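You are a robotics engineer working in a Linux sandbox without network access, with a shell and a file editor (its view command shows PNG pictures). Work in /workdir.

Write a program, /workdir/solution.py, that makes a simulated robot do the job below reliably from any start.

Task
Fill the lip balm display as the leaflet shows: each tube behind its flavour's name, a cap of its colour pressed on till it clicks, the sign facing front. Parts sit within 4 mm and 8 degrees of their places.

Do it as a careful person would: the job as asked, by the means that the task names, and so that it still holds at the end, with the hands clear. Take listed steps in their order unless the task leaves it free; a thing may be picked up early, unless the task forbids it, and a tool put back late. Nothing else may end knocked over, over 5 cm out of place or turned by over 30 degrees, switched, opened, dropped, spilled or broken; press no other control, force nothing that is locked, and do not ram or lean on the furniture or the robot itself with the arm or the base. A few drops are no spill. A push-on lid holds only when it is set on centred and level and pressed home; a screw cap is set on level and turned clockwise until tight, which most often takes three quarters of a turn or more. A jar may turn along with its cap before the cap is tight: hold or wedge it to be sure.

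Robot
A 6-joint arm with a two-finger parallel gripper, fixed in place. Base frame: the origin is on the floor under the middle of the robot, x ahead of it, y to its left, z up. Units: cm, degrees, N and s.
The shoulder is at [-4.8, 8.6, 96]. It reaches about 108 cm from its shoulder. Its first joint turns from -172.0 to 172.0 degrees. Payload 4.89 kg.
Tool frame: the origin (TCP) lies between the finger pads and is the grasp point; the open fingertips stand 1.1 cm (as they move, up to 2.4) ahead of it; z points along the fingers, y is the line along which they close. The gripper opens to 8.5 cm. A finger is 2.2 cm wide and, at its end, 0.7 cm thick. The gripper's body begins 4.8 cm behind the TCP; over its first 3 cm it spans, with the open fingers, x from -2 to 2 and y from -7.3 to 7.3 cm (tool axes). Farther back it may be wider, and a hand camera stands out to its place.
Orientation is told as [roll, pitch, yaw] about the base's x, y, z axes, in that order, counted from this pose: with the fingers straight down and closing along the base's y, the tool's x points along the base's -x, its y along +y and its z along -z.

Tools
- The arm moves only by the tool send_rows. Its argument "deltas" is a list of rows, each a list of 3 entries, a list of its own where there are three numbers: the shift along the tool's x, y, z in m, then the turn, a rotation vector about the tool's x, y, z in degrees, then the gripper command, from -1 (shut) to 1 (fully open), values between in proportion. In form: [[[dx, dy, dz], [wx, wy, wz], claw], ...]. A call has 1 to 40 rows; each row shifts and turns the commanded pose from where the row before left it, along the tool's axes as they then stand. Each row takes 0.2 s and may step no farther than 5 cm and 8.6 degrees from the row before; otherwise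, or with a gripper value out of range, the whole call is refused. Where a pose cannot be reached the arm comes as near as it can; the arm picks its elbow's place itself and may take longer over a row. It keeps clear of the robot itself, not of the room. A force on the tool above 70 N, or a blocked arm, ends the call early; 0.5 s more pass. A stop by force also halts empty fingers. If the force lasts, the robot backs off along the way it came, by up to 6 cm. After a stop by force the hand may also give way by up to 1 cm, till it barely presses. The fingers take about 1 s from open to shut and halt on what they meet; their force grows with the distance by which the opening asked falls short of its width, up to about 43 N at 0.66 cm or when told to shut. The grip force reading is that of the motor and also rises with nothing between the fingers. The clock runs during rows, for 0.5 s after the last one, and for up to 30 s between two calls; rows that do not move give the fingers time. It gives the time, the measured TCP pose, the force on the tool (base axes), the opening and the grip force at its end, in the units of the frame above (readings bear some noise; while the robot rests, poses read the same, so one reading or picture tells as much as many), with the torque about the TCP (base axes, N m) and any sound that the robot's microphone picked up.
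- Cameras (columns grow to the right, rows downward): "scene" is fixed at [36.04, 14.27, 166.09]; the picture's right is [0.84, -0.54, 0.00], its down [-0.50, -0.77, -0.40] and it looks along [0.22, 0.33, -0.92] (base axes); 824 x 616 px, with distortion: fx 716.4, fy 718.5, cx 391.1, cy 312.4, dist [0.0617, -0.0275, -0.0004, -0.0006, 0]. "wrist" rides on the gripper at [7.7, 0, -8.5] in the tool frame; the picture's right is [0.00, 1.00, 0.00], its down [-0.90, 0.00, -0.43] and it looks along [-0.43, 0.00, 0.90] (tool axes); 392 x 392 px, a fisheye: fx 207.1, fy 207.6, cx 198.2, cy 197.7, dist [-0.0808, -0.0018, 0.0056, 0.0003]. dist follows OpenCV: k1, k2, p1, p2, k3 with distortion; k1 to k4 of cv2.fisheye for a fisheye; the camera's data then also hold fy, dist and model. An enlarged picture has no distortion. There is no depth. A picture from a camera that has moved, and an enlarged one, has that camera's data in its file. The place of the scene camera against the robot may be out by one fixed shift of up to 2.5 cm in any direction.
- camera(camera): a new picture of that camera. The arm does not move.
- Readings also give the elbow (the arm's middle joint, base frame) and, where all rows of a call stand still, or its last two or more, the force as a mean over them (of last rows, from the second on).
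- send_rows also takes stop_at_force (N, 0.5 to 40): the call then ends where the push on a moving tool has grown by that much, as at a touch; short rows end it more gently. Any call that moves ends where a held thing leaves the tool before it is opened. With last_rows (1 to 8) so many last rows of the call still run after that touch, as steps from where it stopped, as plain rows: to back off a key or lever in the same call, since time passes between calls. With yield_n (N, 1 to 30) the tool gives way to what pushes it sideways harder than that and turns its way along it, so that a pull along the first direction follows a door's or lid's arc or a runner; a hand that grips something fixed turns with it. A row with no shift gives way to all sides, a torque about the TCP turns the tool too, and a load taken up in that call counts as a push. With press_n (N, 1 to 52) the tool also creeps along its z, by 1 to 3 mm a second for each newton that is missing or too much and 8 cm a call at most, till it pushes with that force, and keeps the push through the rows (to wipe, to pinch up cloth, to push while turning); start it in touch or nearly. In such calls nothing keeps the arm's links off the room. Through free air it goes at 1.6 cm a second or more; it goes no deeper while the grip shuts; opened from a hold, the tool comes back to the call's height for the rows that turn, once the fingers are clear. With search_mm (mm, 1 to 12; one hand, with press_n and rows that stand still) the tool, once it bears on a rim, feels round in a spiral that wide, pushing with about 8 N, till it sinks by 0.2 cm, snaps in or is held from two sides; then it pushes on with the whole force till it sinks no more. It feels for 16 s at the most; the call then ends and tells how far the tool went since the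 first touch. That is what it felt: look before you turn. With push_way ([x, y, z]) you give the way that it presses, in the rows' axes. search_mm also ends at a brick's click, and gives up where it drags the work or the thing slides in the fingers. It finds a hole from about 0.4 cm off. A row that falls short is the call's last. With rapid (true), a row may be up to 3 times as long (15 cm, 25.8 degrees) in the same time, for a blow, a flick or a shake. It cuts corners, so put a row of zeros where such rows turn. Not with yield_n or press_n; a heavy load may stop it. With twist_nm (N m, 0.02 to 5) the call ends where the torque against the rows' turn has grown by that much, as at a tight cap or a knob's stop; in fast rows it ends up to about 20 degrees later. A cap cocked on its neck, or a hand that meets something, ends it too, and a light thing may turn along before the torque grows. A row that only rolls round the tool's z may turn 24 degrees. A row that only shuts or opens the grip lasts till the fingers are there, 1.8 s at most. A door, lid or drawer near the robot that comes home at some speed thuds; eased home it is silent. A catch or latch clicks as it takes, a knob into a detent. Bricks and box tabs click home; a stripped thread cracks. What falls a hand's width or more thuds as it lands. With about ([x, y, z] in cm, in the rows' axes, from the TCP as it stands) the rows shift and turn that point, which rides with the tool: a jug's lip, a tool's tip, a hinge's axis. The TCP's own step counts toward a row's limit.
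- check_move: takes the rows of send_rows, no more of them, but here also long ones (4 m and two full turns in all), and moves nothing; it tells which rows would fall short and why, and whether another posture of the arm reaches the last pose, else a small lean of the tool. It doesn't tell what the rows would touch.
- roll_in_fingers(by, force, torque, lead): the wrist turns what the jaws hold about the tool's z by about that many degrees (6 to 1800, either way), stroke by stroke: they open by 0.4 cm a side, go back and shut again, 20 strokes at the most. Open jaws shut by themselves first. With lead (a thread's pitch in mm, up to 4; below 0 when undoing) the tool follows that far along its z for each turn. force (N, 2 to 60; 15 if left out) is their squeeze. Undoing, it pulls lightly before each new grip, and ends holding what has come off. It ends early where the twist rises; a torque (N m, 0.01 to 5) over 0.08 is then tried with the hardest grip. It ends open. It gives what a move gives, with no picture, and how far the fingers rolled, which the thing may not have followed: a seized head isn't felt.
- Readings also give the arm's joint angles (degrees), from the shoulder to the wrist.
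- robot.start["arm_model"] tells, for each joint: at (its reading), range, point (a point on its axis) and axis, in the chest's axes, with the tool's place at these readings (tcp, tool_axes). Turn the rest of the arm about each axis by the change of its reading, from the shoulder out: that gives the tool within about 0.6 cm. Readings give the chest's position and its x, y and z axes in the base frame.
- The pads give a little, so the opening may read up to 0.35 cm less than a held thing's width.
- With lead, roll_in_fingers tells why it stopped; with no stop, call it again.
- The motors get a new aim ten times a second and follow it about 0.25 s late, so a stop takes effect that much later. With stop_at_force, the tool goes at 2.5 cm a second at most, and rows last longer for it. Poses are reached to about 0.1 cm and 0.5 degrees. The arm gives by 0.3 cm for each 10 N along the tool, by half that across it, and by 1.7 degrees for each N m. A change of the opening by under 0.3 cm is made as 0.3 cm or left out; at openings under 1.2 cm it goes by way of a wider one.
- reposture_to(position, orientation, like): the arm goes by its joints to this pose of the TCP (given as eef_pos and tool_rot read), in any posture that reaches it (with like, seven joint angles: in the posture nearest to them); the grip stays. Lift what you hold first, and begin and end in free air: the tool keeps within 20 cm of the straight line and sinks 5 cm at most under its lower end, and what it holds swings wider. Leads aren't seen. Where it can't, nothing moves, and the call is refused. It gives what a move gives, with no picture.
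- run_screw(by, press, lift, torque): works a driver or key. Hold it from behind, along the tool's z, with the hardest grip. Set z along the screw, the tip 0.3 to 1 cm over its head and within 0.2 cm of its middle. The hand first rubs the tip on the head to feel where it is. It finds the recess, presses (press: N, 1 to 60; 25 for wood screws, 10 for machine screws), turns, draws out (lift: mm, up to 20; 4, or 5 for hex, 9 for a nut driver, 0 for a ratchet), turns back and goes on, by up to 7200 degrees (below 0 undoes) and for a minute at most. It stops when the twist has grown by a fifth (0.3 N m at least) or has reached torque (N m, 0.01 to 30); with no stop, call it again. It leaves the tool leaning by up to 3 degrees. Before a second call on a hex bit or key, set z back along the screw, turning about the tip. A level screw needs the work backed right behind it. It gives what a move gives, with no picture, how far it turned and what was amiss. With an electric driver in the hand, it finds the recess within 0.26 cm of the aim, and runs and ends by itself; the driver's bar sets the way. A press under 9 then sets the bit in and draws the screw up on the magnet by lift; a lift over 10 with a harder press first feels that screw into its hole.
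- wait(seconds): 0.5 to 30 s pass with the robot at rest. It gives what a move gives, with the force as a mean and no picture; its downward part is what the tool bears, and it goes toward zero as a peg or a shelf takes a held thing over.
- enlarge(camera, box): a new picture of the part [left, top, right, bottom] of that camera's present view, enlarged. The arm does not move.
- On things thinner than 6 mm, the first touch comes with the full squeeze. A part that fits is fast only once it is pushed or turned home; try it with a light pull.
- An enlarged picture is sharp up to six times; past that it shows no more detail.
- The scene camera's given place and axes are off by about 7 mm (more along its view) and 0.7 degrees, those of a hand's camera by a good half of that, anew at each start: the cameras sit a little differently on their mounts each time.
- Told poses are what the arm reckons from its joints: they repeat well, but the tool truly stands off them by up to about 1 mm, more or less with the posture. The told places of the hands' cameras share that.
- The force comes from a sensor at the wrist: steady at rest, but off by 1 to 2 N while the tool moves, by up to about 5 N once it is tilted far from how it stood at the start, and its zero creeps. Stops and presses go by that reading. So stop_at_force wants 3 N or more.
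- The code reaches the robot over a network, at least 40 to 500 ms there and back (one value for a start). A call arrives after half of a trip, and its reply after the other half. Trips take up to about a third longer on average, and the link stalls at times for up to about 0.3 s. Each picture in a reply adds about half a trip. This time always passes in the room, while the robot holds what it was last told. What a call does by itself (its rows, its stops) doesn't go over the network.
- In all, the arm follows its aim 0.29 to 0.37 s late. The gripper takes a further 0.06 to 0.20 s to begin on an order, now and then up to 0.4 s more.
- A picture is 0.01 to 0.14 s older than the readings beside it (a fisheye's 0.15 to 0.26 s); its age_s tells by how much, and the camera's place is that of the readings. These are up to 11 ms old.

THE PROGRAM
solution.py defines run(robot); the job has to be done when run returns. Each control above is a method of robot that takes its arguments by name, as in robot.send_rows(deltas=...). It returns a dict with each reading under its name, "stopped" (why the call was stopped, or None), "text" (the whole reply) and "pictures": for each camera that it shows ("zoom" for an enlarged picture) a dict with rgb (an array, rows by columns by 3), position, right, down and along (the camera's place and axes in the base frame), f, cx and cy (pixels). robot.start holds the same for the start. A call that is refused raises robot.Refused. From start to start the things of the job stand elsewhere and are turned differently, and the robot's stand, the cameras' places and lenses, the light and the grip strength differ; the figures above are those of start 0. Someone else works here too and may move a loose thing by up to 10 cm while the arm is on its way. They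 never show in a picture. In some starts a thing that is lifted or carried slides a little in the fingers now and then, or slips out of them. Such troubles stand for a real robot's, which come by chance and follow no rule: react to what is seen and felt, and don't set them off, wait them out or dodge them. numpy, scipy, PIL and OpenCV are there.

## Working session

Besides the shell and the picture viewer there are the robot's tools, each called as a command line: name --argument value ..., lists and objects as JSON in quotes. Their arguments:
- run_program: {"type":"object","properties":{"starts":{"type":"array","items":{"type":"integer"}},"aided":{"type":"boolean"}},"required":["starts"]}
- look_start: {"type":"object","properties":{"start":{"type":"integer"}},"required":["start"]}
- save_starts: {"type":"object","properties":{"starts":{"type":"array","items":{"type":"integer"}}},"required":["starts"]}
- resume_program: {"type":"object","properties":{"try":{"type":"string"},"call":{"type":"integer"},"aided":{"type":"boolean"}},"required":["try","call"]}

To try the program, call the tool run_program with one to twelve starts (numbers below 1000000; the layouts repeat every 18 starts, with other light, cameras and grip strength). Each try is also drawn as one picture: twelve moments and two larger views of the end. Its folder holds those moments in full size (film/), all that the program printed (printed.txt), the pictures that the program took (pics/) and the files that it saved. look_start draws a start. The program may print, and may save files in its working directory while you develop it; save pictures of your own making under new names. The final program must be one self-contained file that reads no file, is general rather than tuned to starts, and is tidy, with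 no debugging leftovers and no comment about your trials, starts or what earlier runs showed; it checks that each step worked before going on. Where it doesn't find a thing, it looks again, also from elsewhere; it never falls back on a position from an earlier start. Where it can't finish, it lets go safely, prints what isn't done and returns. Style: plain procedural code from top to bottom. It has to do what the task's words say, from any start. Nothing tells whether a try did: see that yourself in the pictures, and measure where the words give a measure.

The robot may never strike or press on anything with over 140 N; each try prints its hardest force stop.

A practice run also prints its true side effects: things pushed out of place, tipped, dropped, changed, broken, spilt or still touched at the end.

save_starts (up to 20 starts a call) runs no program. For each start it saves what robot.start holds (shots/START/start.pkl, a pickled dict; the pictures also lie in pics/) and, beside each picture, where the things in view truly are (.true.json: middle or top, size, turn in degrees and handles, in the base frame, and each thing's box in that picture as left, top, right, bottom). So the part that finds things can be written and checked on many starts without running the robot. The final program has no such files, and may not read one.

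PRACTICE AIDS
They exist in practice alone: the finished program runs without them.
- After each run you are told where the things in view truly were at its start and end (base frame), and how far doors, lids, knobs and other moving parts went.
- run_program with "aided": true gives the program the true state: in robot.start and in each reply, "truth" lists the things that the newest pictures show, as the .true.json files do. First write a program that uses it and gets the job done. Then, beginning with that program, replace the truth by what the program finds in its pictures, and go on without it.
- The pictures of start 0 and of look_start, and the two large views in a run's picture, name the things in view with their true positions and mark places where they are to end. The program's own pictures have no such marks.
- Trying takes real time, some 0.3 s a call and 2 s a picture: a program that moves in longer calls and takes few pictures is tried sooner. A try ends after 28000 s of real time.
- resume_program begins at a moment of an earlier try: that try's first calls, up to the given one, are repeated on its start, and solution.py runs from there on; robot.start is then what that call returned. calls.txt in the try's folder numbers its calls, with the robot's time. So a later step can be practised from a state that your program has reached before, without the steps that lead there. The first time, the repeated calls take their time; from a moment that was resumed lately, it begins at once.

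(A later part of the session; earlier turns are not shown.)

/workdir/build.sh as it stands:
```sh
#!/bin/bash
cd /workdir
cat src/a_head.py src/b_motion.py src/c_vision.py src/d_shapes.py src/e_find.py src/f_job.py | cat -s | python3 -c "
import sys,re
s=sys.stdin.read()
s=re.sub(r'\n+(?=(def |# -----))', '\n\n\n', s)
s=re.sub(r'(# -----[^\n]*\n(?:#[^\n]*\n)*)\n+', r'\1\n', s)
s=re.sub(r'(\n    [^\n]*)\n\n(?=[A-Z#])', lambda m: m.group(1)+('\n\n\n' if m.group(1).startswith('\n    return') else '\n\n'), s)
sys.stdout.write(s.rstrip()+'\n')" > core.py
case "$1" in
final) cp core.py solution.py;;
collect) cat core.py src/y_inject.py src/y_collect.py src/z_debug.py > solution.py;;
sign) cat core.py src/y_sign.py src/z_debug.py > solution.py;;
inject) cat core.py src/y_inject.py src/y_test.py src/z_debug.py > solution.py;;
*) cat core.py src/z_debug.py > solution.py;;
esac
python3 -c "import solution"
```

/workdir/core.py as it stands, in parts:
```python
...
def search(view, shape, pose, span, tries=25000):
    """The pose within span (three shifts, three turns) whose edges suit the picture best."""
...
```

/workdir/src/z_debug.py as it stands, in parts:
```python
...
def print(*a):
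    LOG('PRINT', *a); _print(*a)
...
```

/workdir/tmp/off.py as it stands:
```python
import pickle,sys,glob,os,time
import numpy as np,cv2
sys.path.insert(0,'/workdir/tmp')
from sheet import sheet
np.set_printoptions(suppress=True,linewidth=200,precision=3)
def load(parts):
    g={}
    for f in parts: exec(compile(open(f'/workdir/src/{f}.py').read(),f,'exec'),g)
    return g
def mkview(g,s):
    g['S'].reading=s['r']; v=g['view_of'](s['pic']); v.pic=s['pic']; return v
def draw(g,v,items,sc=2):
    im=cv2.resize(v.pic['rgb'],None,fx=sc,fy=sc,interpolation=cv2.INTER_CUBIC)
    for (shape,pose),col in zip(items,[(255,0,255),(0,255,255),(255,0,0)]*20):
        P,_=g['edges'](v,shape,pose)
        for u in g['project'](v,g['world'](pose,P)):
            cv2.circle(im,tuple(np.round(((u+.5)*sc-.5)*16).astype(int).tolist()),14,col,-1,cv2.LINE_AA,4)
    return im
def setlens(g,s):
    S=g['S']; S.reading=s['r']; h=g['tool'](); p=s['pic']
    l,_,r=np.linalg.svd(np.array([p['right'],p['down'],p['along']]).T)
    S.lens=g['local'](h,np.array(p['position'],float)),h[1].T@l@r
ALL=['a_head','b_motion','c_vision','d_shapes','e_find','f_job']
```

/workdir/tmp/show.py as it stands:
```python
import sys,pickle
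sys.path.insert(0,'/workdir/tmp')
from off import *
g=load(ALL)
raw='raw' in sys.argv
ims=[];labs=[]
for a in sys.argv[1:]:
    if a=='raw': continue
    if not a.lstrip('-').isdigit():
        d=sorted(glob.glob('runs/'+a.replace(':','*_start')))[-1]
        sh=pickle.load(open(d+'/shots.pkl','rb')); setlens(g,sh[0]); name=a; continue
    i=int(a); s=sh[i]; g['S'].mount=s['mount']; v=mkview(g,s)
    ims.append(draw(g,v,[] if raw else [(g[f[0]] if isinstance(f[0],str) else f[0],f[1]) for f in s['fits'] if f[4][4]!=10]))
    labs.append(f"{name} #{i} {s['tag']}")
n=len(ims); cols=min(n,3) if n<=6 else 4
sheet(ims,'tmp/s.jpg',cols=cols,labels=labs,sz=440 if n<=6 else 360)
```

run_program --starts '[9008,9003,9004,410,513,116]' --aided true

```text
start 9008: the program ran to its end; ended at 95 s after 56 calls; force stops 0; side effects: none; picture: runs/030_start9008/film.png
truly, at the start (base frame, cm): lip balm display middle [72.0, 39.3, 78.2], turned -102.0 degrees; mint lip balm middle [64.7, 59.3, 77.6], turned -78.0 degrees; mint lip balm middle [61.2, 53.8, 77.6], turned -28.0 degrees; mint lip balm middle [68.2, 64.8, 77.6], turned 22.0 degrees; rose lip balm middle [59.2, 62.8, 77.6], turned -78.0 degrees; rose lip balm middle [65.7, 54.8, 77.6], turned -28.0 degrees; rose lip balm middle [69.2, 60.3, 77.6], turned 22.0 degrees; honey lip balm middle [60.2, 58.3, 77.6], turned -78.0 degrees; honey lip balm middle [63.7, 63.8, 77.6], turned -28.0 degrees; honey lip balm middle [70.2, 55.8, 77.6], turned 22.0 degrees; display sign middle [84.9, 16.9, 78.0], turned -118.0 degrees; green cap middle [64.5, 14.5, 75.3], turned -80.0 degrees; green cap middle [67.1, 23.4, 75.3], turned -80.0 degrees; green cap middle [71.9, 20.0, 75.3], turned -80.0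 degrees; pink cap middle [63.7, 18.6, 75.3], turned -80.0 degrees; pink cap middle [71.1, 24.1, 75.3], turned -80.0 degrees
truly, at the end (base frame, cm): lip balm display middle [72.0, 39.3, 78.2], turned -102.0 degrees; mint lip balm middle [64.7, 59.3, 77.6], turned -78.0 degrees; mint lip balm middle [61.2, 53.8, 77.6], turned -28.0 degrees; mint lip balm middle [68.2, 64.8, 77.6], turned 22.0 degrees; rose lip balm middle [59.2, 62.8, 77.6], turned -78.0 degrees; rose lip balm middle [65.7, 54.8, 77.6], turned -28.0 degrees; rose lip balm middle [69.2, 60.3, 77.6], turned 22.0 degrees; honey lip balm middle [60.2, 58.3, 77.6], turned -78.0 degrees; honey lip balm middle [63.7, 63.8, 77.6], turned -28.0 degrees; honey lip balm middle [70.2, 55.8, 77.6], turned 22.0 degrees; display sign middle [78.4, 37.9, 84.4], turned -102.0 degrees; green cap middle [64.5, 14.5, 75.3], turned -80.0 degrees; green cap middle [67.1, 23.4, 75.3], turned -80.0 degrees; green cap middle [71.9, 20.0, 75.3], turned -80.0 degrees; pink cap middle [63.7, 18.6, 75.3], turned -80.0 degrees; pink cap middle [71.1, 24.1, 75.3], turned -80.0 degrees
real 52 cpu 7

start 9003: the program ran to its end; ended at 119 s after 56 calls; force stops 0; side effects: none; picture: runs/030_start9003/film.png
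truly, at the start (base frame, cm): lip balm display middle [62.2, 34.7, 78.2], turned 174.0 degrees; mint lip balm middle [43.2, 48.2, 77.6], turned -89.0 degrees; mint lip balm middle [38.7, 43.5, 77.6], turned -39.0 degrees; mint lip balm middle [47.7, 52.9, 77.6], turned 11.0 degrees; rose lip balm middle [38.5, 52.7, 77.6], turned -89.0 degrees; rose lip balm middle [43.3, 43.6, 77.6], turned -39.0 degrees; rose lip balm middle [47.8, 48.3, 77.6], turned 11.0 degrees; honey lip balm middle [38.6, 48.1, 77.6], turned -89.0 degrees; honey lip balm middle [43.1, 52.8, 77.6], turned -39.0 degrees; honey lip balm middle [47.9, 43.7, 77.6], turned 11.0 degrees; display sign middle [64.8, 13.5, 78.0], turned -113.0 degrees; green cap middle [39.2, 12.2, 75.3], turned -103.0 degrees; green cap middle [45.0, 19.3, 75.3], turned -103.0 degrees; green cap middle [48.1, 14.4, 75.3], turned -103.0 degrees; pink cap middle [40.1, 16.2, 75.3], turned -103.0 degrees; pink cap middle [49.1, 18.4, 75.3], turned -103.0 degrees
truly, at the end (base frame, cm): lip balm display middle [62.2, 34.7, 78.2], turned 174.0 degrees; mint lip balm middle [43.2, 48.2, 77.6], turned -89.0 degrees; mint lip balm middle [38.7, 43.5, 77.6], turned -39.0 degrees; mint lip balm middle [47.7, 52.9, 77.6], turned 11.0 degrees; rose lip balm middle [38.5, 52.7, 77.6], turned -89.0 degrees; rose lip balm middle [43.3, 43.6, 77.6], turned -39.0 degrees; rose lip balm middle [47.8, 48.3, 77.6], turned 11.0 degrees; honey lip balm middle [38.6, 48.1, 77.6], turned -89.0 degrees; honey lip balm middle [43.1, 52.8, 77.6], turned -39.0 degrees; honey lip balm middle [47.9, 43.7, 77.6], turned 11.0 degrees; display sign middle [61.6, 28.1, 84.4], turned 174.0 degrees; green cap middle [39.2, 12.2, 75.3], turned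 -103.0 degrees; green cap middle [45.0, 19.3, 75.3], turned -103.0 degrees; green cap middle [48.1, 14.4, 75.3], turned -103.0 degrees; pink cap middle [40.1, 16.2, 75.3], turned -103.0 degrees; pink cap middle [49.1, 18.4, 75.3], turned -103.0 degrees
real 59 cpu 8

start 9004: the program ran to its end; ended at 113 s after 57 calls; force stops 0; side effects: none; picture: runs/030_start9004/film.png
truly, at the start (base frame, cm): lip balm display middle [76.1, 49.5, 78.2], turned -83.0 degrees; mint lip balm middle [67.3, 67.5, 77.6], turned -92.0 degrees; mint lip balm middle [62.6, 63.1, 77.6], turned -42.0 degrees; mint lip balm middle [72.1, 72.0, 77.6], turned 8.0 degrees; rose lip balm middle [62.9, 72.3, 77.6], turned -92.0 degrees; rose lip balm middle [67.2, 62.9, 77.6], turned -42.0 degrees; rose lip balm middle [71.9, 67.4, 77.6], turned 8.0 degrees; honey lip balm middle [62.7, 67.7, 77.6], turned -92.0 degrees; honey lip balm middle [67.5, 72.1, 77.6], turned -42.0 degrees; honey lip balm middle [71.8, 62.8, 77.6], turned 8.0 degrees; display sign middle [77.9, 30.4, 78.0], turned -106.0 degrees; green cap middle [54.6, 24.9, 75.3], turned -82.0 degrees; green cap middle [57.6, 33.7, 75.3], turned -82.0 degrees; green cap middle [62.2, 30.1, 75.3], turned -82.0 degrees; pink cap middle [54.0, 29.0, 75.3], turned -82.0 degrees; pink cap middle [61.7, 34.2, 75.3], turned -82.0 degrees
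truly, at the end (base frame, cm): lip balm display middle [76.1, 49.5, 78.2], turned -83.0 degrees; mint lip balm middle [67.3, 67.5, 77.6], turned -92.0 degrees; mint lip balm middle [62.6, 63.1, 77.6], turned -42.0 degrees; mint lip balm middle [72.1, 72.0, 77.6], turned 8.0 degrees; rose lip balm middle [62.9, 72.3, 77.6], turned -92.0 degrees; rose lip balm middle [67.2, 62.9, 77.6], turned -42.0 degrees; rose lip balm middle [71.9, 67.4, 77.6], turned 8.0 degrees; honey lip balm middle [62.7, 67.7, 77.6], turned -92.0 degrees; honey lip balm middle [67.5, 72.1, 77.6], turned -42.0 degrees; honey lip balm middle [71.8, 62.8, 77.6], turned 8.0 degrees; display sign middle [82.7, 50.2, 84.4], turned -83.0 degrees; green cap middle [54.6, 24.9, 75.3], turned -82.0 degrees; green cap middle [57.6, 33.7, 75.3], turned -82.0 degrees; green cap middle [62.2, 30.1, 75.3], turned -82.0 degrees; pink cap middle [54.0, 29.0, 75.3], turned -82.0 degrees; pink cap middle [61.7, 34.2, 75.3], turned -82.0 degrees
real 59 cpu 7

start 410: the program ran to its end; ended at 116 s after 58 calls; force stops 0; side effects: none; picture: runs/030_start410/film.png
truly, at the start (base frame, cm): lip balm display middle [76.9, 34.7, 78.2], turned 78.0 degrees; mint lip balm middle [59.9, 54.9, 77.6], turned -111.0 degrees; mint lip balm middle [54.0, 52.2, 77.6], turned -61.0 degrees; mint lip balm middle [65.8, 57.6, 77.6], turned -11.0 degrees; rose lip balm middle [57.2, 60.8, 77.6], turned -111.0 degrees; rose lip balm middle [58.3, 50.6, 77.6], turned -61.0 degrees; rose lip balm middle [64.2, 53.3, 77.6], turned -11.0 degrees; honey lip balm middle [55.6, 56.5, 77.6], turned -111.0 degrees; honey lip balm middle [61.5, 59.2, 77.6], turned -61.0 degrees; honey lip balm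 middle [62.6, 49.0, 77.6], turned -11.0 degrees; display sign middle [80.1, 15.4, 78.0], turned -109.0 degrees; green cap middle [55.2, 9.9, 75.3], turned -85.0 degrees; green cap middle [58.6, 18.4, 75.3], turned -85.0 degrees; green cap middle [63.1, 14.7, 75.3], turned -85.0 degrees; pink cap middle [54.8, 14.0, 75.3], turned -85.0 degrees; pink cap middle [62.7, 18.8, 75.3], turned -85.0 degrees
truly, at the end (base frame, cm): lip balm display middle [76.9, 34.7, 78.2], turned 78.0 degrees; mint lip balm middle [59.9, 54.9, 77.6], turned -111.0 degrees; mint lip balm middle [54.0, 52.2, 77.6], turned -61.0 degrees; mint lip balm middle [65.8, 57.6, 77.6], turned -11.0 degrees; rose lip balm middle [57.2, 60.8, 77.6], turned -111.0 degrees; rose lip balm middle [58.3, 50.6, 77.6], turned -61.0 degrees; rose lip balm middle [64.2, 53.3, 77.6], turned -11.0 degrees; honey lip balm middle [55.6, 56.5, 77.6], turned -111.0 degrees; honey lip balm middle [61.5, 59.2, 77.6], turned -61.0 degrees; honey lip balm middle [62.6, 49.0, 77.6], turned -11.0 degrees; display sign middle [70.4, 35.9, 84.4], turned 79.0 degrees; green cap middle [55.2, 9.9, 75.3], turned -85.0 degrees; green cap middle [58.6, 18.4, 75.3], turned -85.0 degrees; green cap middle [63.1, 14.7, 75.3], turned -85.0 degrees; pink cap middle [54.8, 14.0, 75.3], turned -85.0 degrees; pink cap middle [62.7, 18.8, 75.3], turned -85.0 degrees
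real 55 cpu 7

start 513: the program ran to its end; ended at 96 s after 55 calls; force stops 0; side effects: none; picture: runs/030_start513/film.png
truly, at the start (base frame, cm): lip balm display middle [65.8, 46.5, 78.2], turned -80.0 degrees; mint lip balm middle [48.9, 65.6, 77.6], turned -91.0 degrees; mint lip balm middle [44.2, 61.1, 77.6], turned -41.0 degrees; mint lip balm middle [53.6, 70.1, 77.6], turned 9.0 degrees; rose lip balm middle [44.4, 70.3, 77.6], turned -91.0 degrees; rose lip balm middle [48.8, 61.0, 77.6], turned -41.0 degrees; rose lip balm middle [53.5, 65.5, 77.6], turned 9.0 degrees; honey lip balm middle [44.3, 65.7, 77.6], turned -91.0 degrees; honey lip balm middle [49.0, 70.2, 77.6], turned -41.0 degrees; honey lip balm middle [53.4, 60.9, 77.6], turned 9.0 degrees; display sign middle [70.7, 21.2, 78.0], turned -87.0 degrees; green cap middle [44.5, 22.8, 75.3], turned -104.0 degrees; green cap middle [50.5, 29.8, 75.3], turned -104.0 degrees; green cap middle [53.5, 24.8, 75.3], turned -104.0 degrees; pink cap middle [45.5, 26.8, 75.3], turned -104.0 degrees; pink cap middle [54.5, 28.8, 75.3], turned -104.0 degrees
truly, at the end (base frame, cm): lip balm display middle [65.8, 46.5, 78.2], turned -80.0 degrees; mint lip balm middle [48.9, 65.6, 77.6], turned -91.0 degrees; mint lip balm middle [44.2, 61.1, 77.6], turned -41.0 degrees; mint lip balm middle [53.6, 70.1, 77.6], turned 9.0 degrees; rose lip balm middle [44.4, 70.3, 77.6], turned -91.0 degrees; rose lip balm middle [48.8, 61.0, 77.6], turned -41.0 degrees; rose lip balm middle [53.5, 65.5, 77.6], turned 9.0 degrees; honey lip balm middle [44.3, 65.7, 77.6], turned -91.0 degrees; honey lip balm middle [49.0, 70.2, 77.6], turned -41.0 degrees; honey lip balm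 middle [53.4, 60.9, 77.6], turned 9.0 degrees; display sign middle [72.3, 47.6, 84.4], turned -80.0 degrees; green cap middle [44.5, 22.8, 75.3], turned -104.0 degrees; green cap middle [50.5, 29.8, 75.3], turned -104.0 degrees; green cap middle [53.5, 24.8, 75.3], turned -104.0 degrees; pink cap middle [45.5, 26.8, 75.3], turned -104.0 degrees; pink cap middle [54.5, 28.8, 75.3], turned -104.0 degrees
real 50 cpu 8

start 116: the program ran to its end; ended at 107 s after 56 calls; force stops 0; side effects: none; picture: runs/030_start116/film.png
truly, at the start (base frame, cm): lip balm display middle [72.0, 39.3, 78.2], turned -102.0 degrees; mint lip balm middle [64.7, 59.3, 77.6], turned -78.0 degrees; mint lip balm middle [61.2, 53.8, 77.6], turned -28.0 degrees; mint lip balm middle [68.2, 64.8, 77.6], turned 22.0 degrees; rose lip balm middle [59.2, 62.8, 77.6], turned -78.0 degrees; rose lip balm middle [65.7, 54.8, 77.6], turned -28.0 degrees; rose lip balm middle [69.2, 60.3, 77.6], turned 22.0 degrees; honey lip balm middle [60.2, 58.3, 77.6], turned -78.0 degrees; honey lip balm middle [63.7, 63.8, 77.6], turned -28.0 degrees; honey lip balm middle [70.2, 55.8, 77.6], turned 22.0 degrees; display sign middle [84.9, 16.9, 78.0], turned -118.0 degrees; green cap middle [64.5, 14.5, 75.3], turned -80.0 degrees; green cap middle [67.1, 23.4, 75.3], turned -80.0 degrees; green cap middle [71.9, 20.0, 75.3], turned -80.0 degrees; pink cap middle [63.7, 18.6, 75.3], turned -80.0 degrees; pink cap middle [71.1, 24.1, 75.3], turned -80.0 degrees
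truly, at the end (base frame, cm): lip balm display middle [72.0, 39.3, 78.2], turned -102.0 degrees; mint lip balm middle [64.7, 59.3, 77.6], turned -78.0 degrees; mint lip balm middle [61.2, 53.8, 77.6], turned -28.0 degrees; mint lip balm middle [68.2, 64.8, 77.6], turned 22.0 degrees; rose lip balm middle [59.2, 62.8, 77.6], turned -78.0 degrees; rose lip balm middle [65.7, 54.8, 77.6], turned -28.0 degrees; rose lip balm middle [69.2, 60.3, 77.6], turned 22.0 degrees; honey lip balm middle [60.2, 58.3, 77.6], turned -78.0 degrees; honey lip balm middle [63.7, 63.8, 77.6], turned -28.0 degrees; honey lip balm middle [70.2, 55.8, 77.6], turned 22.0 degrees; display sign middle [78.4, 37.9, 84.4], turned -102.0 degrees; green cap middle [64.5, 14.5, 75.3], turned -80.0 degrees; green cap middle [67.1, 23.4, 75.3], turned -80.0 degrees; green cap middle [71.9, 20.0, 75.3], turned -80.0 degrees; pink cap middle [63.7, 18.6, 75.3], turned -80.0 degrees; pink cap middle [71.1, 24.1, 75.3], turned -80.0 degrees
real 56 cpu 7
```

```bash
cd /workdir && for s in 9008 9003 9004 410 513 116; do echo == $s; grep "held sign\|FAULT\|sink\|squared\|PRINT\|took" runs/030_start$s/log.txt | head -12 | cut -c1-130 | sed 's/ F \[.*//' | tr '\n' '|'; echo; done; python3 tmp/show.py 030:9008 14 030:9003 14 030:9004 14 030:410 14 030:513 15 030:116 14
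```

```text
== 9008
41   FAULT up 2|47   sink 4.68 8 False z 81.01 foot |52   FAULT turn 10|52   took [85.02, 16.81, 74.25] head 61.48 tilt 0 open 0.6 36.1|68   sink 8.0 12 True z 88.84 foot [77.64, 37.88, 84.08]|70   squared [0.95, 0.01, 6.46]|73   held sign [0.78, 0.01, 6.49] [('display sign', [0.1, 0.1, 2.9], 0)]|84   sink 2.3 4 True z 87.25 foot [78.49, 37.82, 80.72]|
== 9003
52   FAULT up 0|59   sink 6.59 8 False z 79.17 foot |65   took [64.86, 13.56, 74.52] head 67.69 tilt 0 open 0.6 23.4|87   sink 8.0 12 True z 87.16 foot [61.66, 28.98, 82.49]|89   squared [0.01, 0.0, 4.57]|92   held sign [0.09, 0.0, 4.57] [('display sign', [0.1, -0.0, 1.2], 0)]|106   sink 2.3 4 True z 85.59 foot [61.65, 28.12, 81.02]|
== 9004
47   FAULT up 0|54   sink 6.69 8 False z 79.53 foot |59   took [77.94, 30.51, 74.57] head 74.58 tilt 15 open 0.6 27.5|81   sink 8.0 12 True z 87.53 foot [81.89, 50.26, 82.57]|83   squared [0.9, -0.0, 4.89]|86   held sign [0.9, -0.0, 4.89] [('display sign', [0.1, -0.0, 1.5], 1)]|101   sink 2.3 4 True z 85.93 foot [82.73, 50.31, 80.98]|
== 410
51   FAULT up 2|56   sink 4.63 8 False z 80.99 foot |62   FAULT turn 10|62   took [80.07, 15.22, 74.32] head -109.16 tilt 0 open 0.59 37.4|82   sink 8.0 12 True z 89.48 foot [71.48, 36.03, 84.8]|84   squared [0.98, 0.02, 6.92]|87   held sign [0.87, 0.01, 6.94] [('display sign', [0.3, 0.1, 3.5], 1)]|104   sink 2.3 4 True z 87.94 foot [70.44, 35.91, 80.95]|
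== 513
44   FAULT up 2|48   sink 4.56 8 False z 81.13 foot |54   FAULT turn 10|54   took [70.65, 21.3, 74.39] head 92.91 tilt 0 open 0.6 33.8|70   sink 8.0 12 True z 88.96 foot [71.5, 47.42, 84.21]|72   squared [0.96, 0.0, 6.52]|75   held sign [0.84, 0.0, 6.54] [('display sign', [0.2, -0.0, 2.9], 0)]|85   sink 2.3 4 True z 87.34 foot [72.28, 47.59, 80.75]|
== 116
45   FAULT up 0|51   sink 6.71 8 False z 79.26 foot |56   took [84.92, 16.98, 74.4] head 61.76 tilt 0 open 0.6 26.8|77   sink 8.0 12 True z 87.24 foot [77.5, 38.02, 82.39]|79   squared [-0.01, -0.0, 4.75]|82   held sign [0.07, 0.0, 4.75] [('display sign', [0.1, -0.0, 1.3], 0)]|95   sink 2.3 4 True z 85.63 foot [78.36, 37.96, 80.88]|
```

View /workdir/tmp/s.jpg

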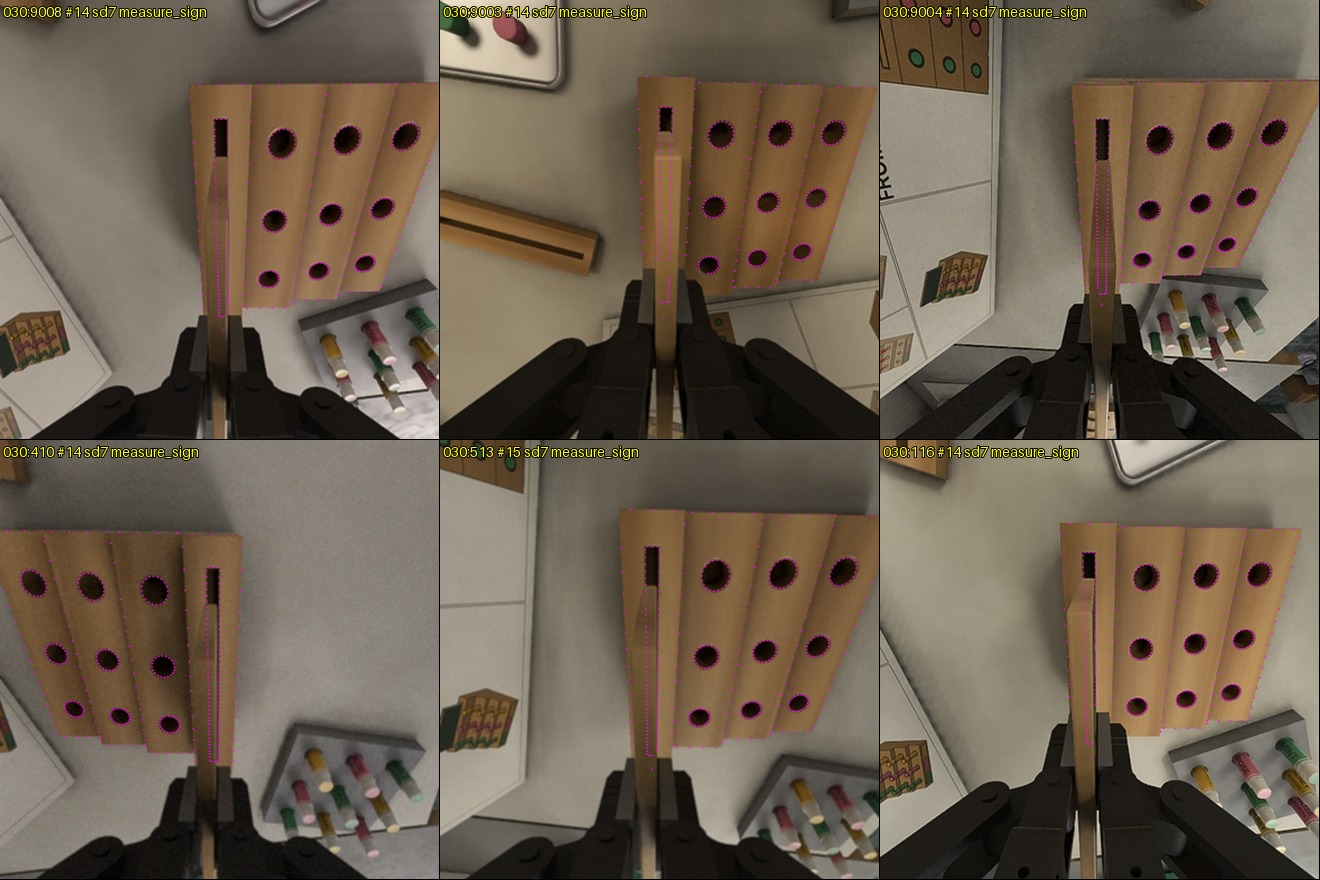

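```bash
cd /workdir && mkdir -p tmp/src_030 && cp src/*.py tmp/src_030/ && ./build.sh && ls runs/025_start9006/pics | wc -l && cat runs/025_start9006/printed.txt | cut -c1-200 | head -5; cat tmp/replay.py | head -40
```

```text
82
Stopped: no mint tube was found. Not done: mint tube at [-5.   2.9], rose tube at [0.  2.9], honey tube at [5.  2.9], mint cap at [-5.   2.9], rose cap at [0.  2.9], honey cap at [5.  2.9], mint tube 
import sys,json,types
sys.path.insert(0,'/workdir/tmp')
from off import *
from scipy.spatial.transform import Rotation as Ro
def getpic(f):
    p=json.load(open(f[:-4]+'.json')); p={k:(np.array(v) if isinstance(v,list) and k!='dist' else v) for k,v in p.items()}
    p['rgb']=cv2.imread(f)[...,::-1].copy(); return p
def replay(d,ref,nsteps,width):
    src=open(d+'/solution.py').read()+f"\n_s0=leaflet_steps\ndef leaflet_steps(f): return _s0(f)[:{nsteps}]\n"+open('/workdir/src/z_debug.py').read()
    g={}; exec(src,g); S=g['S']
    r0=dict(pickle.load(open(ref+'/shots.pkl','rb'))[0]['r'])
    files=sorted(f for f in glob.glob(d+'/pics/*.png') if not f.split('/')[-1].startswith('000'))
    class Rb:
        class Refused(Exception): pass
        def __init__(s):
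            s.start=dict(r0,pictures={n:getpic(f'{d}/pics/000_{n}.png') for n in ('wrist','scene')})
        def setp(s,pose):
            return dict(r0,eef_pos=pose[0].tolist(),tool_rot=Ro.from_matrix(pose[1]@g['DOWN']).as_euler('xyz',degrees=True).tolist(),opening=S.opening or width,stopped=None)
        def send_rows(s,**k): return s.setp(S.aim)
        def camera(s,**k):
            f=files.pop(0); p=getpic(f); g['LOG']('file',f.split('/')[-1])
            ax=Ro.from_matrix(np.array([p['right'],p['down'],p['along']]).T).as_matrix()@S.lens[1].T
            S.reading=s.setp((p['position']-ax@S.lens[0],ax))
            return dict(pictures={'zoom':p,'wrist':p})
        enlarge=camera
    os.makedirs(d+'r',exist_ok=True); rb=Rb(); cwd=os.getcwd(); files=[cwd+'/'+f for f in files]; os.chdir(d+'r'); g['run'](rb); os.chdir(cwd)
if __name__=='__main__': replay(sys.argv[1],sys.argv[2],int(sys.argv[3]),0.6)
```

run_program --starts '[9006]' --aided true

```text
start 9006: the program ran to its end; ended at 131 s after 87 calls; force stops 0; side effects: none; picture: runs/031_start9006/film.png
truly, at the start (base frame, cm): lip balm display middle [64.3, 40.9, 78.2], turned -110.0 degrees; mint lip balm middle [59.3, 60.3, 77.6], turned -93.0 degrees; mint lip balm middle [54.5, 56.0, 77.6], turned -43.0 degrees; mint lip balm middle [64.1, 64.7, 77.6], turned 7.0 degrees; rose lip balm middle [55.0, 65.2, 77.6], turned -93.0 degrees; rose lip balm middle [59.1, 55.8, 77.6], turned -43.0 degrees; rose lip balm middle [63.9, 60.1, 77.6], turned 7.0 degrees; honey lip balm middle [54.7, 60.6, 77.6], turned -93.0 degrees; honey lip balm middle [59.6, 64.9, 77.6], turned -43.0 degrees; honey lip balm middle [63.7, 55.5, 77.6], turned 7.0 degrees; display sign middle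 [66.1, 19.1, 78.0], turned -86.0 degrees; green cap middle [45.7, 16.6, 75.3], turned -102.0 degrees; green cap middle [51.4, 23.8, 75.3], turned -102.0 degrees; green cap middle [54.6, 18.9, 75.3], turned -102.0 degrees; pink cap middle [46.5, 20.6, 75.3], turned -102.0 degrees; pink cap middle [55.5, 23.0, 75.3], turned -102.0 degrees
truly, at the end (base frame, cm): lip balm display middle [64.3, 40.9, 78.2], turned -110.0 degrees; mint lip balm middle [59.3, 60.3, 77.6], turned -93.0 degrees; mint lip balm middle [54.5, 56.0, 77.6], turned -43.0 degrees; mint lip balm middle [64.1, 64.7, 77.6], turned 7.0 degrees; rose lip balm middle [55.0, 65.2, 77.6], turned -93.0 degrees; rose lip balm middle [59.1, 55.8, 77.6], turned -43.0 degrees; rose lip balm middle [63.9, 60.1, 77.6], turned 7.0 degrees; honey lip balm middle [54.7, 60.6, 77.6], turned -93.0 degrees; honey lip balm middle [59.6, 64.9, 77.6], turned -43.0 degrees; honey lip balm middle [63.7, 55.5, 77.6], turned 7.0 degrees; display sign middle [70.5, 38.7, 84.4], turned -110.0 degrees; green cap middle [45.7, 16.6, 75.3], turned -102.0 degrees; green cap middle [51.4, 23.8, 75.3], turned -102.0 degrees; green cap middle [54.6, 18.9, 75.3], turned -102.0 degrees; pink cap middle [46.5, 20.6, 75.3], turned -102.0 degrees; pink cap middle [55.5, 23.0, 75.3], turned -102.0 degrees
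Stopped: no mint tube was found. Not done: mint tube at [-5.   2.9], rose tube at [0.  2.9], honey tube at [5.  2.9], mint cap at [-5.   2.9], rose cap at [0.  2.9], honey cap at [5.  2.9], mint tube at [-5.  -1.5], rose tube at [ 0.  -1.5], honey tube at [ 5.  -1.5], mint cap at [-5.  -1.5], rose cap at [ 0.  -1.5], honey cap at [ 5.  -1.5], mint tube at [-5.  -5.9], rose tube at [ 0.  -5.9], honey tube at [ 5.  -5.9], mint cap at [-5.  -5.9], rose cap at [ 0.  -5.9], honey cap at [ 5.  -5.9]
real 69 cpu 12
```

```bash
cd /workdir && grep "parts\|PRINT" runs/031_start9006/log.txt | cut -c1-150 | head -40
```

```text
105   #18 parts h(79,49)
105   #19 parts m(58,57)
105   #20 parts m(58,57)
105   #21 parts 
105   #22 parts r(53,17) r(55,24)
105   #23 parts 
110   #24 parts 
112   #26 parts 
112   #27 parts m(50,27) r(54,26)
112   #28 parts 
112   #29 parts 
112   #30 parts 
116   #31 parts 
120   #33 parts 
120   #34 parts 
120   #35 parts m(47,17) r(48,21) h(48,24)
120   #36 parts m(54,19) m(47,17) r(54,16) r(55,23) r(47,21) h(51,20) h(50,17)
124   #37 parts m(51,24)
126   #38 parts m(51,24) h(56,7)
126 PRINT Stopped: no mint tube was found. Not done: mint tube at [-5.   2.9], rose tube at [0.  2.9], honey tube at [5.  2.9], mint cap at [-5.   2.9
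```

```bash
cd /workdir && python3 tmp/show.py raw 031:9006 17 19 24 31 36 37
```

```text
(no output)
```

View /workdir/tmp/s.jpg

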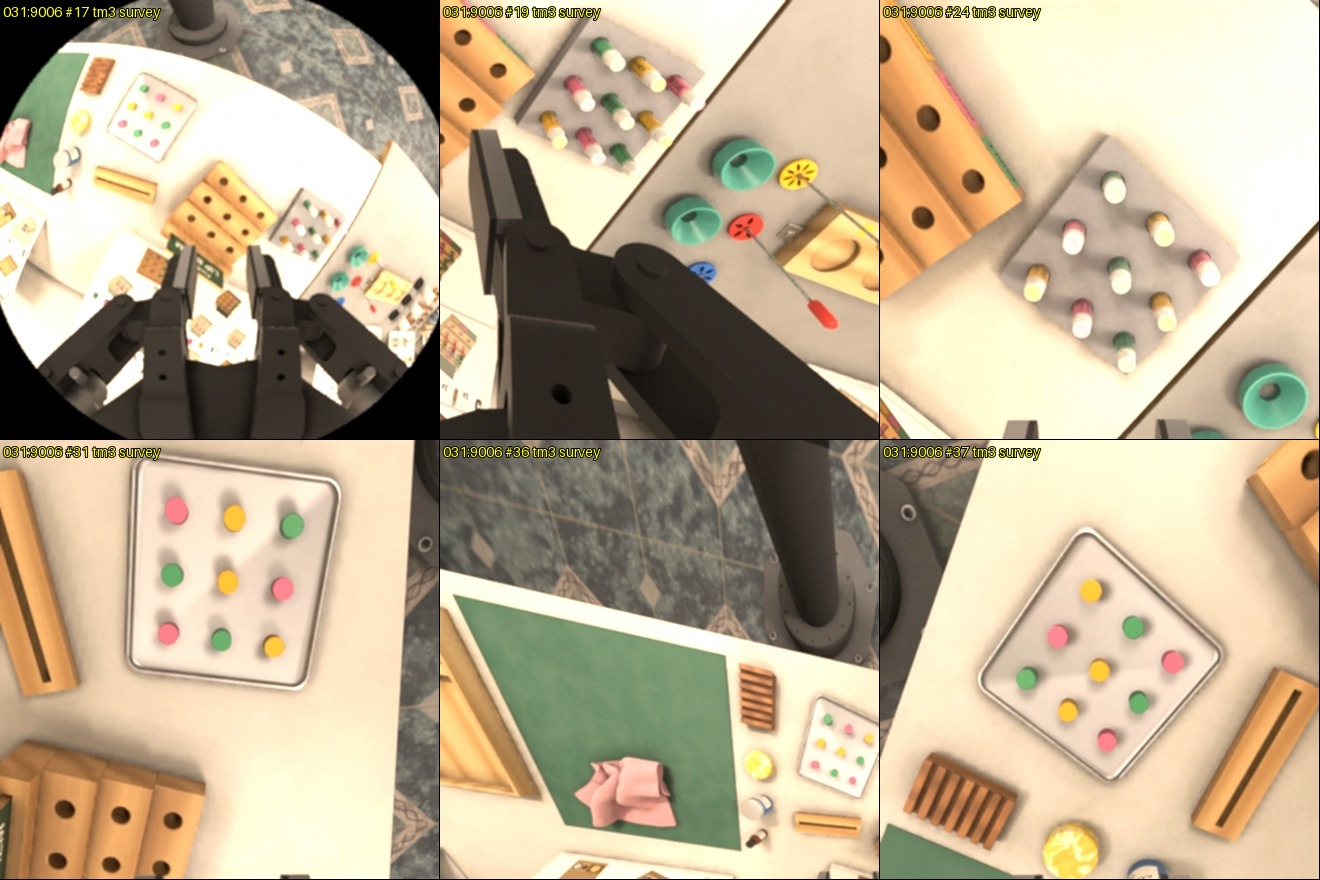

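```bash
cd /workdir && ls tmp/*.py | tr '\n' ' '; ls shots | wc -l; cat > tmp/expo.py <<'EOF'
import glob,cv2,numpy as np,re
seen={}
for f in sorted(glob.glob('runs/*/pics/000_wrist.png')+glob.glob('shots/*/pics/000_wrist.png')):
    n=int(re.search(r'(\d+)r?/pics',f).group(1))
    if n in seen: continue
    im=cv2.imread(f)[...,::-1].astype(float); c=im[20:200,60:330].reshape(-1,3)
    seen[n]=(np.percentile(c.mean(1),50),np.percentile(c.mean(1),90),(c.max(1)>250).mean(),(c.min(1)>250).mean())
rows=sorted(seen.items(),key=lambda x:x[1][1])
print(len(rows))
f=lambda r:' '.join(f'{n}:{v[0]:.0f}/{v[1]:.0f}/{v[2]:.2f}' for n,v in r)
print('dark',f(rows[:10])); print('bright',f(sorted(rows,key=lambda x:x[1][1]+100*x[1][2])[-14:])); print('median',f(rows[len(rows)//2:][:1]))
EOF
python3 tmp/expo.py
```

```text
tmp/base.py tmp/base2.py tmp/chk.py tmp/chk2.py tmp/dims.py tmp/e.py tmp/e1.py tmp/ed.py tmp/ends.py tmp/ex.py tmp/ex2.py tmp/final_025.py tmp/fp.py tmp/geo.py tmp/mkrec.py tmp/mont.py tmp/nat.py tmp/off.py tmp/pp.py tmp/q1.py tmp/q2.py tmp/q3.py tmp/rc.py tmp/rec.py tmp/replay.py tmp/sg.py tmp/sg2.py tmp/sg3.py tmp/sg4.py tmp/sheet.py tmp/show.py tmp/solution_v1.py tmp/stats.py tmp/t1.py tmp/t2.py tmp/t3.py tmp/t4.py tmp/t5.py tmp/t6.py tmp/t7.py tmp/u1.py tmp/u2.py tmp/u3.py tmp/u4.py tmp/u5.py tmp/u6.py tmp/v1.py tmp/v2.py tmp/v3.py tmp/v4.py tmp/v5.py tmp/w1.py tmp/w2.py tmp/x1.py tmp/x10.py tmp/x2.py tmp/x3.py tmp/x9.py tmp/z1.py tmp/z2.py 18
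115
dark 374:62/84/0.00 514:66/90/0.00 208:66/92/0.00 14:70/95/0.00 313:71/99/0.00 317:74/102/0.00 512:70/103/0.00 17:72/103/0.00 204:75/105/0.00 510:78/106/0.00
bright 6:160/210/0.00 114:137/210/0.00 506:100/211/0.00 206:107/212/0.00 24:133/228/0.08 7:160/235/0.12 305:135/234/0.14 19:160/239/0.11 310:128/241/0.13 207:138/239/0.14 9005:161/240/0.18 312:127/249/0.14 109:187/254/0.22 9006:173/255/0.38
median 2004:85/170/0.00
```

save_starts --starts '[20000,20001,20002,20003,20004,20005,20006,20007,20008,20009,20010,20011,20012,20013,20014,20015,20016,20017,20018,20019]'

```text
shots/20000: start.pkl, pics/000_scene.true.json, pics/000_wrist.true.json
shots/20001: start.pkl, pics/000_scene.true.json, pics/000_wrist.true.json
shots/20002: start.pkl, pics/000_scene.true.json, pics/000_wrist.true.json
shots/20003: start.pkl, pics/000_scene.true.json, pics/000_wrist.true.json
shots/20004: start.pkl, pics/000_scene.true.json, pics/000_wrist.true.json
shots/20005: start.pkl, pics/000_scene.true.json, pics/000_wrist.true.json
shots/20006: start.pkl, pics/000_scene.true.json, pics/000_wrist.true.json
shots/20007: start.pkl, pics/000_scene.true.json, pics/000_wrist.true.json
shots/20008: start.pkl, pics/000_scene.true.json, pics/000_wrist.true.json
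shots/20009: start.pkl, pics/000_scene.true.json, pics/000_wrist.true.json
shots/20010: start.pkl, pics/000_scene.true.json, pics/000_wrist.true.json
shots/20011: start.pkl, pics/000_scene.true.json, pics/000_wrist.true.json
shots/20012: start.pkl, pics/000_scene.true.json, pics/000_wrist.true.json
shots/20013: start.pkl, pics/000_scene.true.json, pics/000_wrist.true.json
shots/20014: start.pkl, pics/000_scene.true.json, pics/000_wrist.true.json
shots/20015: start.pkl, pics/000_scene.true.json, pics/000_wrist.true.json
shots/20016: start.pkl, pics/000_scene.true.json, pics/000_wrist.true.json
shots/20017: start.pkl, pics/000_scene.true.json, pics/000_wrist.true.json
shots/20018: start.pkl, pics/000_scene.true.json, pics/000_wrist.true.json
shots/20019: start.pkl, pics/000_scene.true.json, pics/000_wrist.true.json
```

save_starts --starts '[20020,20021,20022,20023,20024,20025,20026,20027,20028,20029,20030,20031,20032,20033,20034,20035,20036,20037,20038,20039]'

```text
shots/20020: start.pkl, pics/000_scene.true.json, pics/000_wrist.true.json
shots/20021: start.pkl, pics/000_scene.true.json, pics/000_wrist.true.json
shots/20022: start.pkl, pics/000_scene.true.json, pics/000_wrist.true.json
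shots/20023: start.pkl, pics/000_scene.true.json, pics/000_wrist.true.json
shots/20024: start.pkl, pics/000_scene.true.json, pics/000_wrist.true.json
shots/20025: start.pkl, pics/000_scene.true.json, pics/000_wrist.true.json
shots/20026: start.pkl, pics/000_scene.true.json, pics/000_wrist.true.json
shots/20027: start.pkl, pics/000_scene.true.json, pics/000_wrist.true.json
shots/20028: start.pkl, pics/000_scene.true.json, pics/000_wrist.true.json
shots/20029: start.pkl, pics/000_scene.true.json, pics/000_wrist.true.json
shots/20030: start.pkl, pics/000_scene.true.json, pics/000_wrist.true.json
shots/20031: start.pkl, pics/000_scene.true.json, pics/000_wrist.true.json
shots/20032: start.pkl, pics/000_scene.true.json, pics/000_wrist.true.json
shots/20033: start.pkl, pics/000_scene.true.json, pics/000_wrist.true.json
shots/20034: start.pkl, pics/000_scene.true.json, pics/000_wrist.true.json
shots/20035: start.pkl, pics/000_scene.true.json, pics/000_wrist.true.json
shots/20036: start.pkl, pics/000_scene.true.json, pics/000_wrist.true.json
shots/20037: start.pkl, pics/000_scene.true.json, pics/000_wrist.true.json
shots/20038: start.pkl, pics/000_scene.true.json, pics/000_wrist.true.json
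shots/20039: start.pkl, pics/000_scene.true.json, pics/000_wrist.true.json
```

save_starts --starts '[20040,20041,20042,20043,20044,20045,20046,20047,20048,20049,20050,20051,20052,20053,20054,20055,20056,20057,20058,20059]'

```text
shots/20040: start.pkl, pics/000_scene.true.json, pics/000_wrist.true.json
shots/20041: start.pkl, pics/000_scene.true.json, pics/000_wrist.true.json
shots/20042: start.pkl, pics/000_scene.true.json, pics/000_wrist.true.json
shots/20043: start.pkl, pics/000_scene.true.json, pics/000_wrist.true.json
shots/20044: start.pkl, pics/000_scene.true.json, pics/000_wrist.true.json
shots/20045: start.pkl, pics/000_scene.true.json, pics/000_wrist.true.json
shots/20046: start.pkl, pics/000_scene.true.json, pics/000_wrist.true.json
shots/20047: start.pkl, pics/000_scene.true.json, pics/000_wrist.true.json
shots/20048: start.pkl, pics/000_scene.true.json, pics/000_wrist.true.json
shots/20049: start.pkl, pics/000_scene.true.json, pics/000_wrist.true.json
shots/20050: start.pkl, pics/000_scene.true.json, pics/000_wrist.true.json
shots/20051: start.pkl, pics/000_scene.true.json, pics/000_wrist.true.json
shots/20052: start.pkl, pics/000_scene.true.json, pics/000_wrist.true.json
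shots/20053: start.pkl, pics/000_scene.true.json, pics/000_wrist.true.json
shots/20054: start.pkl, pics/000_scene.true.json, pics/000_wrist.true.json
shots/20055: start.pkl, pics/000_scene.true.json, pics/000_wrist.true.json
shots/20056: start.pkl, pics/000_scene.true.json, pics/000_wrist.true.json
shots/20057: start.pkl, pics/000_scene.true.json, pics/000_wrist.true.json
shots/20058: start.pkl, pics/000_scene.true.json, pics/000_wrist.true.json
shots/20059: start.pkl, pics/000_scene.true.json, pics/000_wrist.true.json
```

save_starts --starts '[20060,20061,20062,20063,20064,20065,20066,20067,20068,20069,20070,20071,20072,20073,20074,20075,20076,20077,20078,20079]'

```text
shots/20060: start.pkl, pics/000_scene.true.json, pics/000_wrist.true.json
shots/20061: start.pkl, pics/000_scene.true.json, pics/000_wrist.true.json
shots/20062: start.pkl, pics/000_scene.true.json, pics/000_wrist.true.json
shots/20063: start.pkl, pics/000_scene.true.json, pics/000_wrist.true.json
shots/20064: start.pkl, pics/000_scene.true.json, pics/000_wrist.true.json
shots/20065: start.pkl, pics/000_scene.true.json, pics/000_wrist.true.json
shots/20066: start.pkl, pics/000_scene.true.json, pics/000_wrist.true.json
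shots/20067: start.pkl, pics/000_scene.true.json, pics/000_wrist.true.json
shots/20068: start.pkl, pics/000_scene.true.json, pics/000_wrist.true.json
shots/20069: start.pkl, pics/000_scene.true.json, pics/000_wrist.true.json
shots/20070: start.pkl, pics/000_scene.true.json, pics/000_wrist.true.json
shots/20071: start.pkl, pics/000_scene.true.json, pics/000_wrist.true.json
shots/20072: start.pkl, pics/000_scene.true.json, pics/000_wrist.true.json
shots/20073: start.pkl, pics/000_scene.true.json, pics/000_wrist.true.json
shots/20074: start.pkl, pics/000_scene.true.json, pics/000_wrist.true.json
shots/20075: start.pkl, pics/000_scene.true.json, pics/000_wrist.true.json
shots/20076: start.pkl, pics/000_scene.true.json, pics/000_wrist.true.json
shots/20077: start.pkl, pics/000_scene.true.json, pics/000_wrist.true.json
shots/20078: start.pkl, pics/000_scene.true.json, pics/000_wrist.true.json
shots/20079: start.pkl, pics/000_scene.true.json, pics/000_wrist.true.json
```

save_starts --starts '[20080,20081,20082,20083,20084,20085,20086,20087,20088,20089,20090,20091,20092,20093,20094,20095,20096,20097,20098,20099]'

```text
shots/20080: start.pkl, pics/000_scene.true.json, pics/000_wrist.true.json
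shots/20081: start.pkl, pics/000_scene.true.json, pics/000_wrist.true.json
shots/20082: start.pkl, pics/000_scene.true.json, pics/000_wrist.true.json
shots/20083: start.pkl, pics/000_scene.true.json, pics/000_wrist.true.json
shots/20084: start.pkl, pics/000_scene.true.json, pics/000_wrist.true.json
shots/20085: start.pkl, pics/000_scene.true.json, pics/000_wrist.true.json
shots/20086: start.pkl, pics/000_scene.true.json, pics/000_wrist.true.json
shots/20087: start.pkl, pics/000_scene.true.json, pics/000_wrist.true.json
shots/20088: start.pkl, pics/000_scene.true.json, pics/000_wrist.true.json
shots/20089: start.pkl, pics/000_scene.true.json, pics/000_wrist.true.json
shots/20090: start.pkl, pics/000_scene.true.json, pics/000_wrist.true.json
shots/20091: start.pkl, pics/000_scene.true.json, pics/000_wrist.true.json
shots/20092: start.pkl, pics/000_scene.true.json, pics/000_wrist.true.json
shots/20093: start.pkl, pics/000_scene.true.json, pics/000_wrist.true.json
shots/20094: start.pkl, pics/000_scene.true.json, pics/000_wrist.true.json
shots/20095: start.pkl, pics/000_scene.true.json, pics/000_wrist.true.json
shots/20096: start.pkl, pics/000_scene.true.json, pics/000_wrist.true.json
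shots/20097: start.pkl, pics/000_scene.true.json, pics/000_wrist.true.json
shots/20098: start.pkl, pics/000_scene.true.json, pics/000_wrist.true.json
shots/20099: start.pkl, pics/000_scene.true.json, pics/000_wrist.true.json
```

```bash
cd /workdir && python3 tmp/expo.py; cat tmp/stats.py | head -30
```

```text
215
dark 374:62/84/0.00 20015:64/89/0.00 514:66/90/0.00 20029:63/91/0.00 20020:66/92/0.00 208:66/92/0.00 14:70/95/0.00 20084:68/95/0.00 20009:68/96/0.00 20080:70/96/0.00
bright 20096:112/219/0.01 20004:151/228/0.00 20087:124/232/0.02 24:133/228/0.08 7:160/235/0.12 305:135/234/0.14 19:160/239/0.11 310:128/241/0.13 207:138/239/0.14 9005:161/240/0.18 20041:166/246/0.15 312:127/249/0.14 109:187/254/0.22 9006:173/255/0.38
median 20073:129/170/0.00
import sys,glob,re,collections,numpy as np,ast
L=collections.defaultdict(list); ev=[]
for f in sorted(sum([glob.glob(f'/workdir/runs/{a}*/log.txt') for a in sys.argv[1:]],[])):
    k=f.split('start')[1].split('/')[0]; step=''; n=0; nsnap=0
    for l in open(f):
        m=re.match(r'\d+ == (\S+)',l)
        if m: step=m[1]; n=0
        m=re.match(r'\d+ +#(\d+) (\S+) (\S+) like (\S+) at \[.*?\] d (\[.*?\]) rot (\[.*?\])',l)
        if m: L[m[2]+' '+m[3]].append((float(m[4]),k,step,m[1],ast.literal_eval(m[5]),ast.literal_eval(m[6])))
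        m=re.match(r'\d+ +sink (\S+) (\d+) (\w+) z',l)
        if m and m[2]=='4':
            n+=1
            if n>1: ev.append(f'{k} {step} try{n}')
        if m and m[2]=='9': ev.append(f'{k} {step} push9')
        if m and int(m[2])>15 and 'snap' not in l: ev.append(f'{k} {step} nosnap{m[2]}')
        if '!!' in l or 'PRINT' in l: ev.append(f'{k} {step} '+l.strip().replace('PRINT','')[:70])
for key,v in L.items():
    v.sort(key=lambda x:x[0]); a=np.array([x[0] for x in v]); d=np.abs(np.array([x[4] for x in v])); 
    print(f'{key:28s} n{len(v):4d} med {np.median(a):.2f} low',' '.join(f'{x[0]:.2f}({x[1]}#{x[3]})' for x in v[:3]),'dmax',d.max(0).tolist())
print('; '.join(ev))
```

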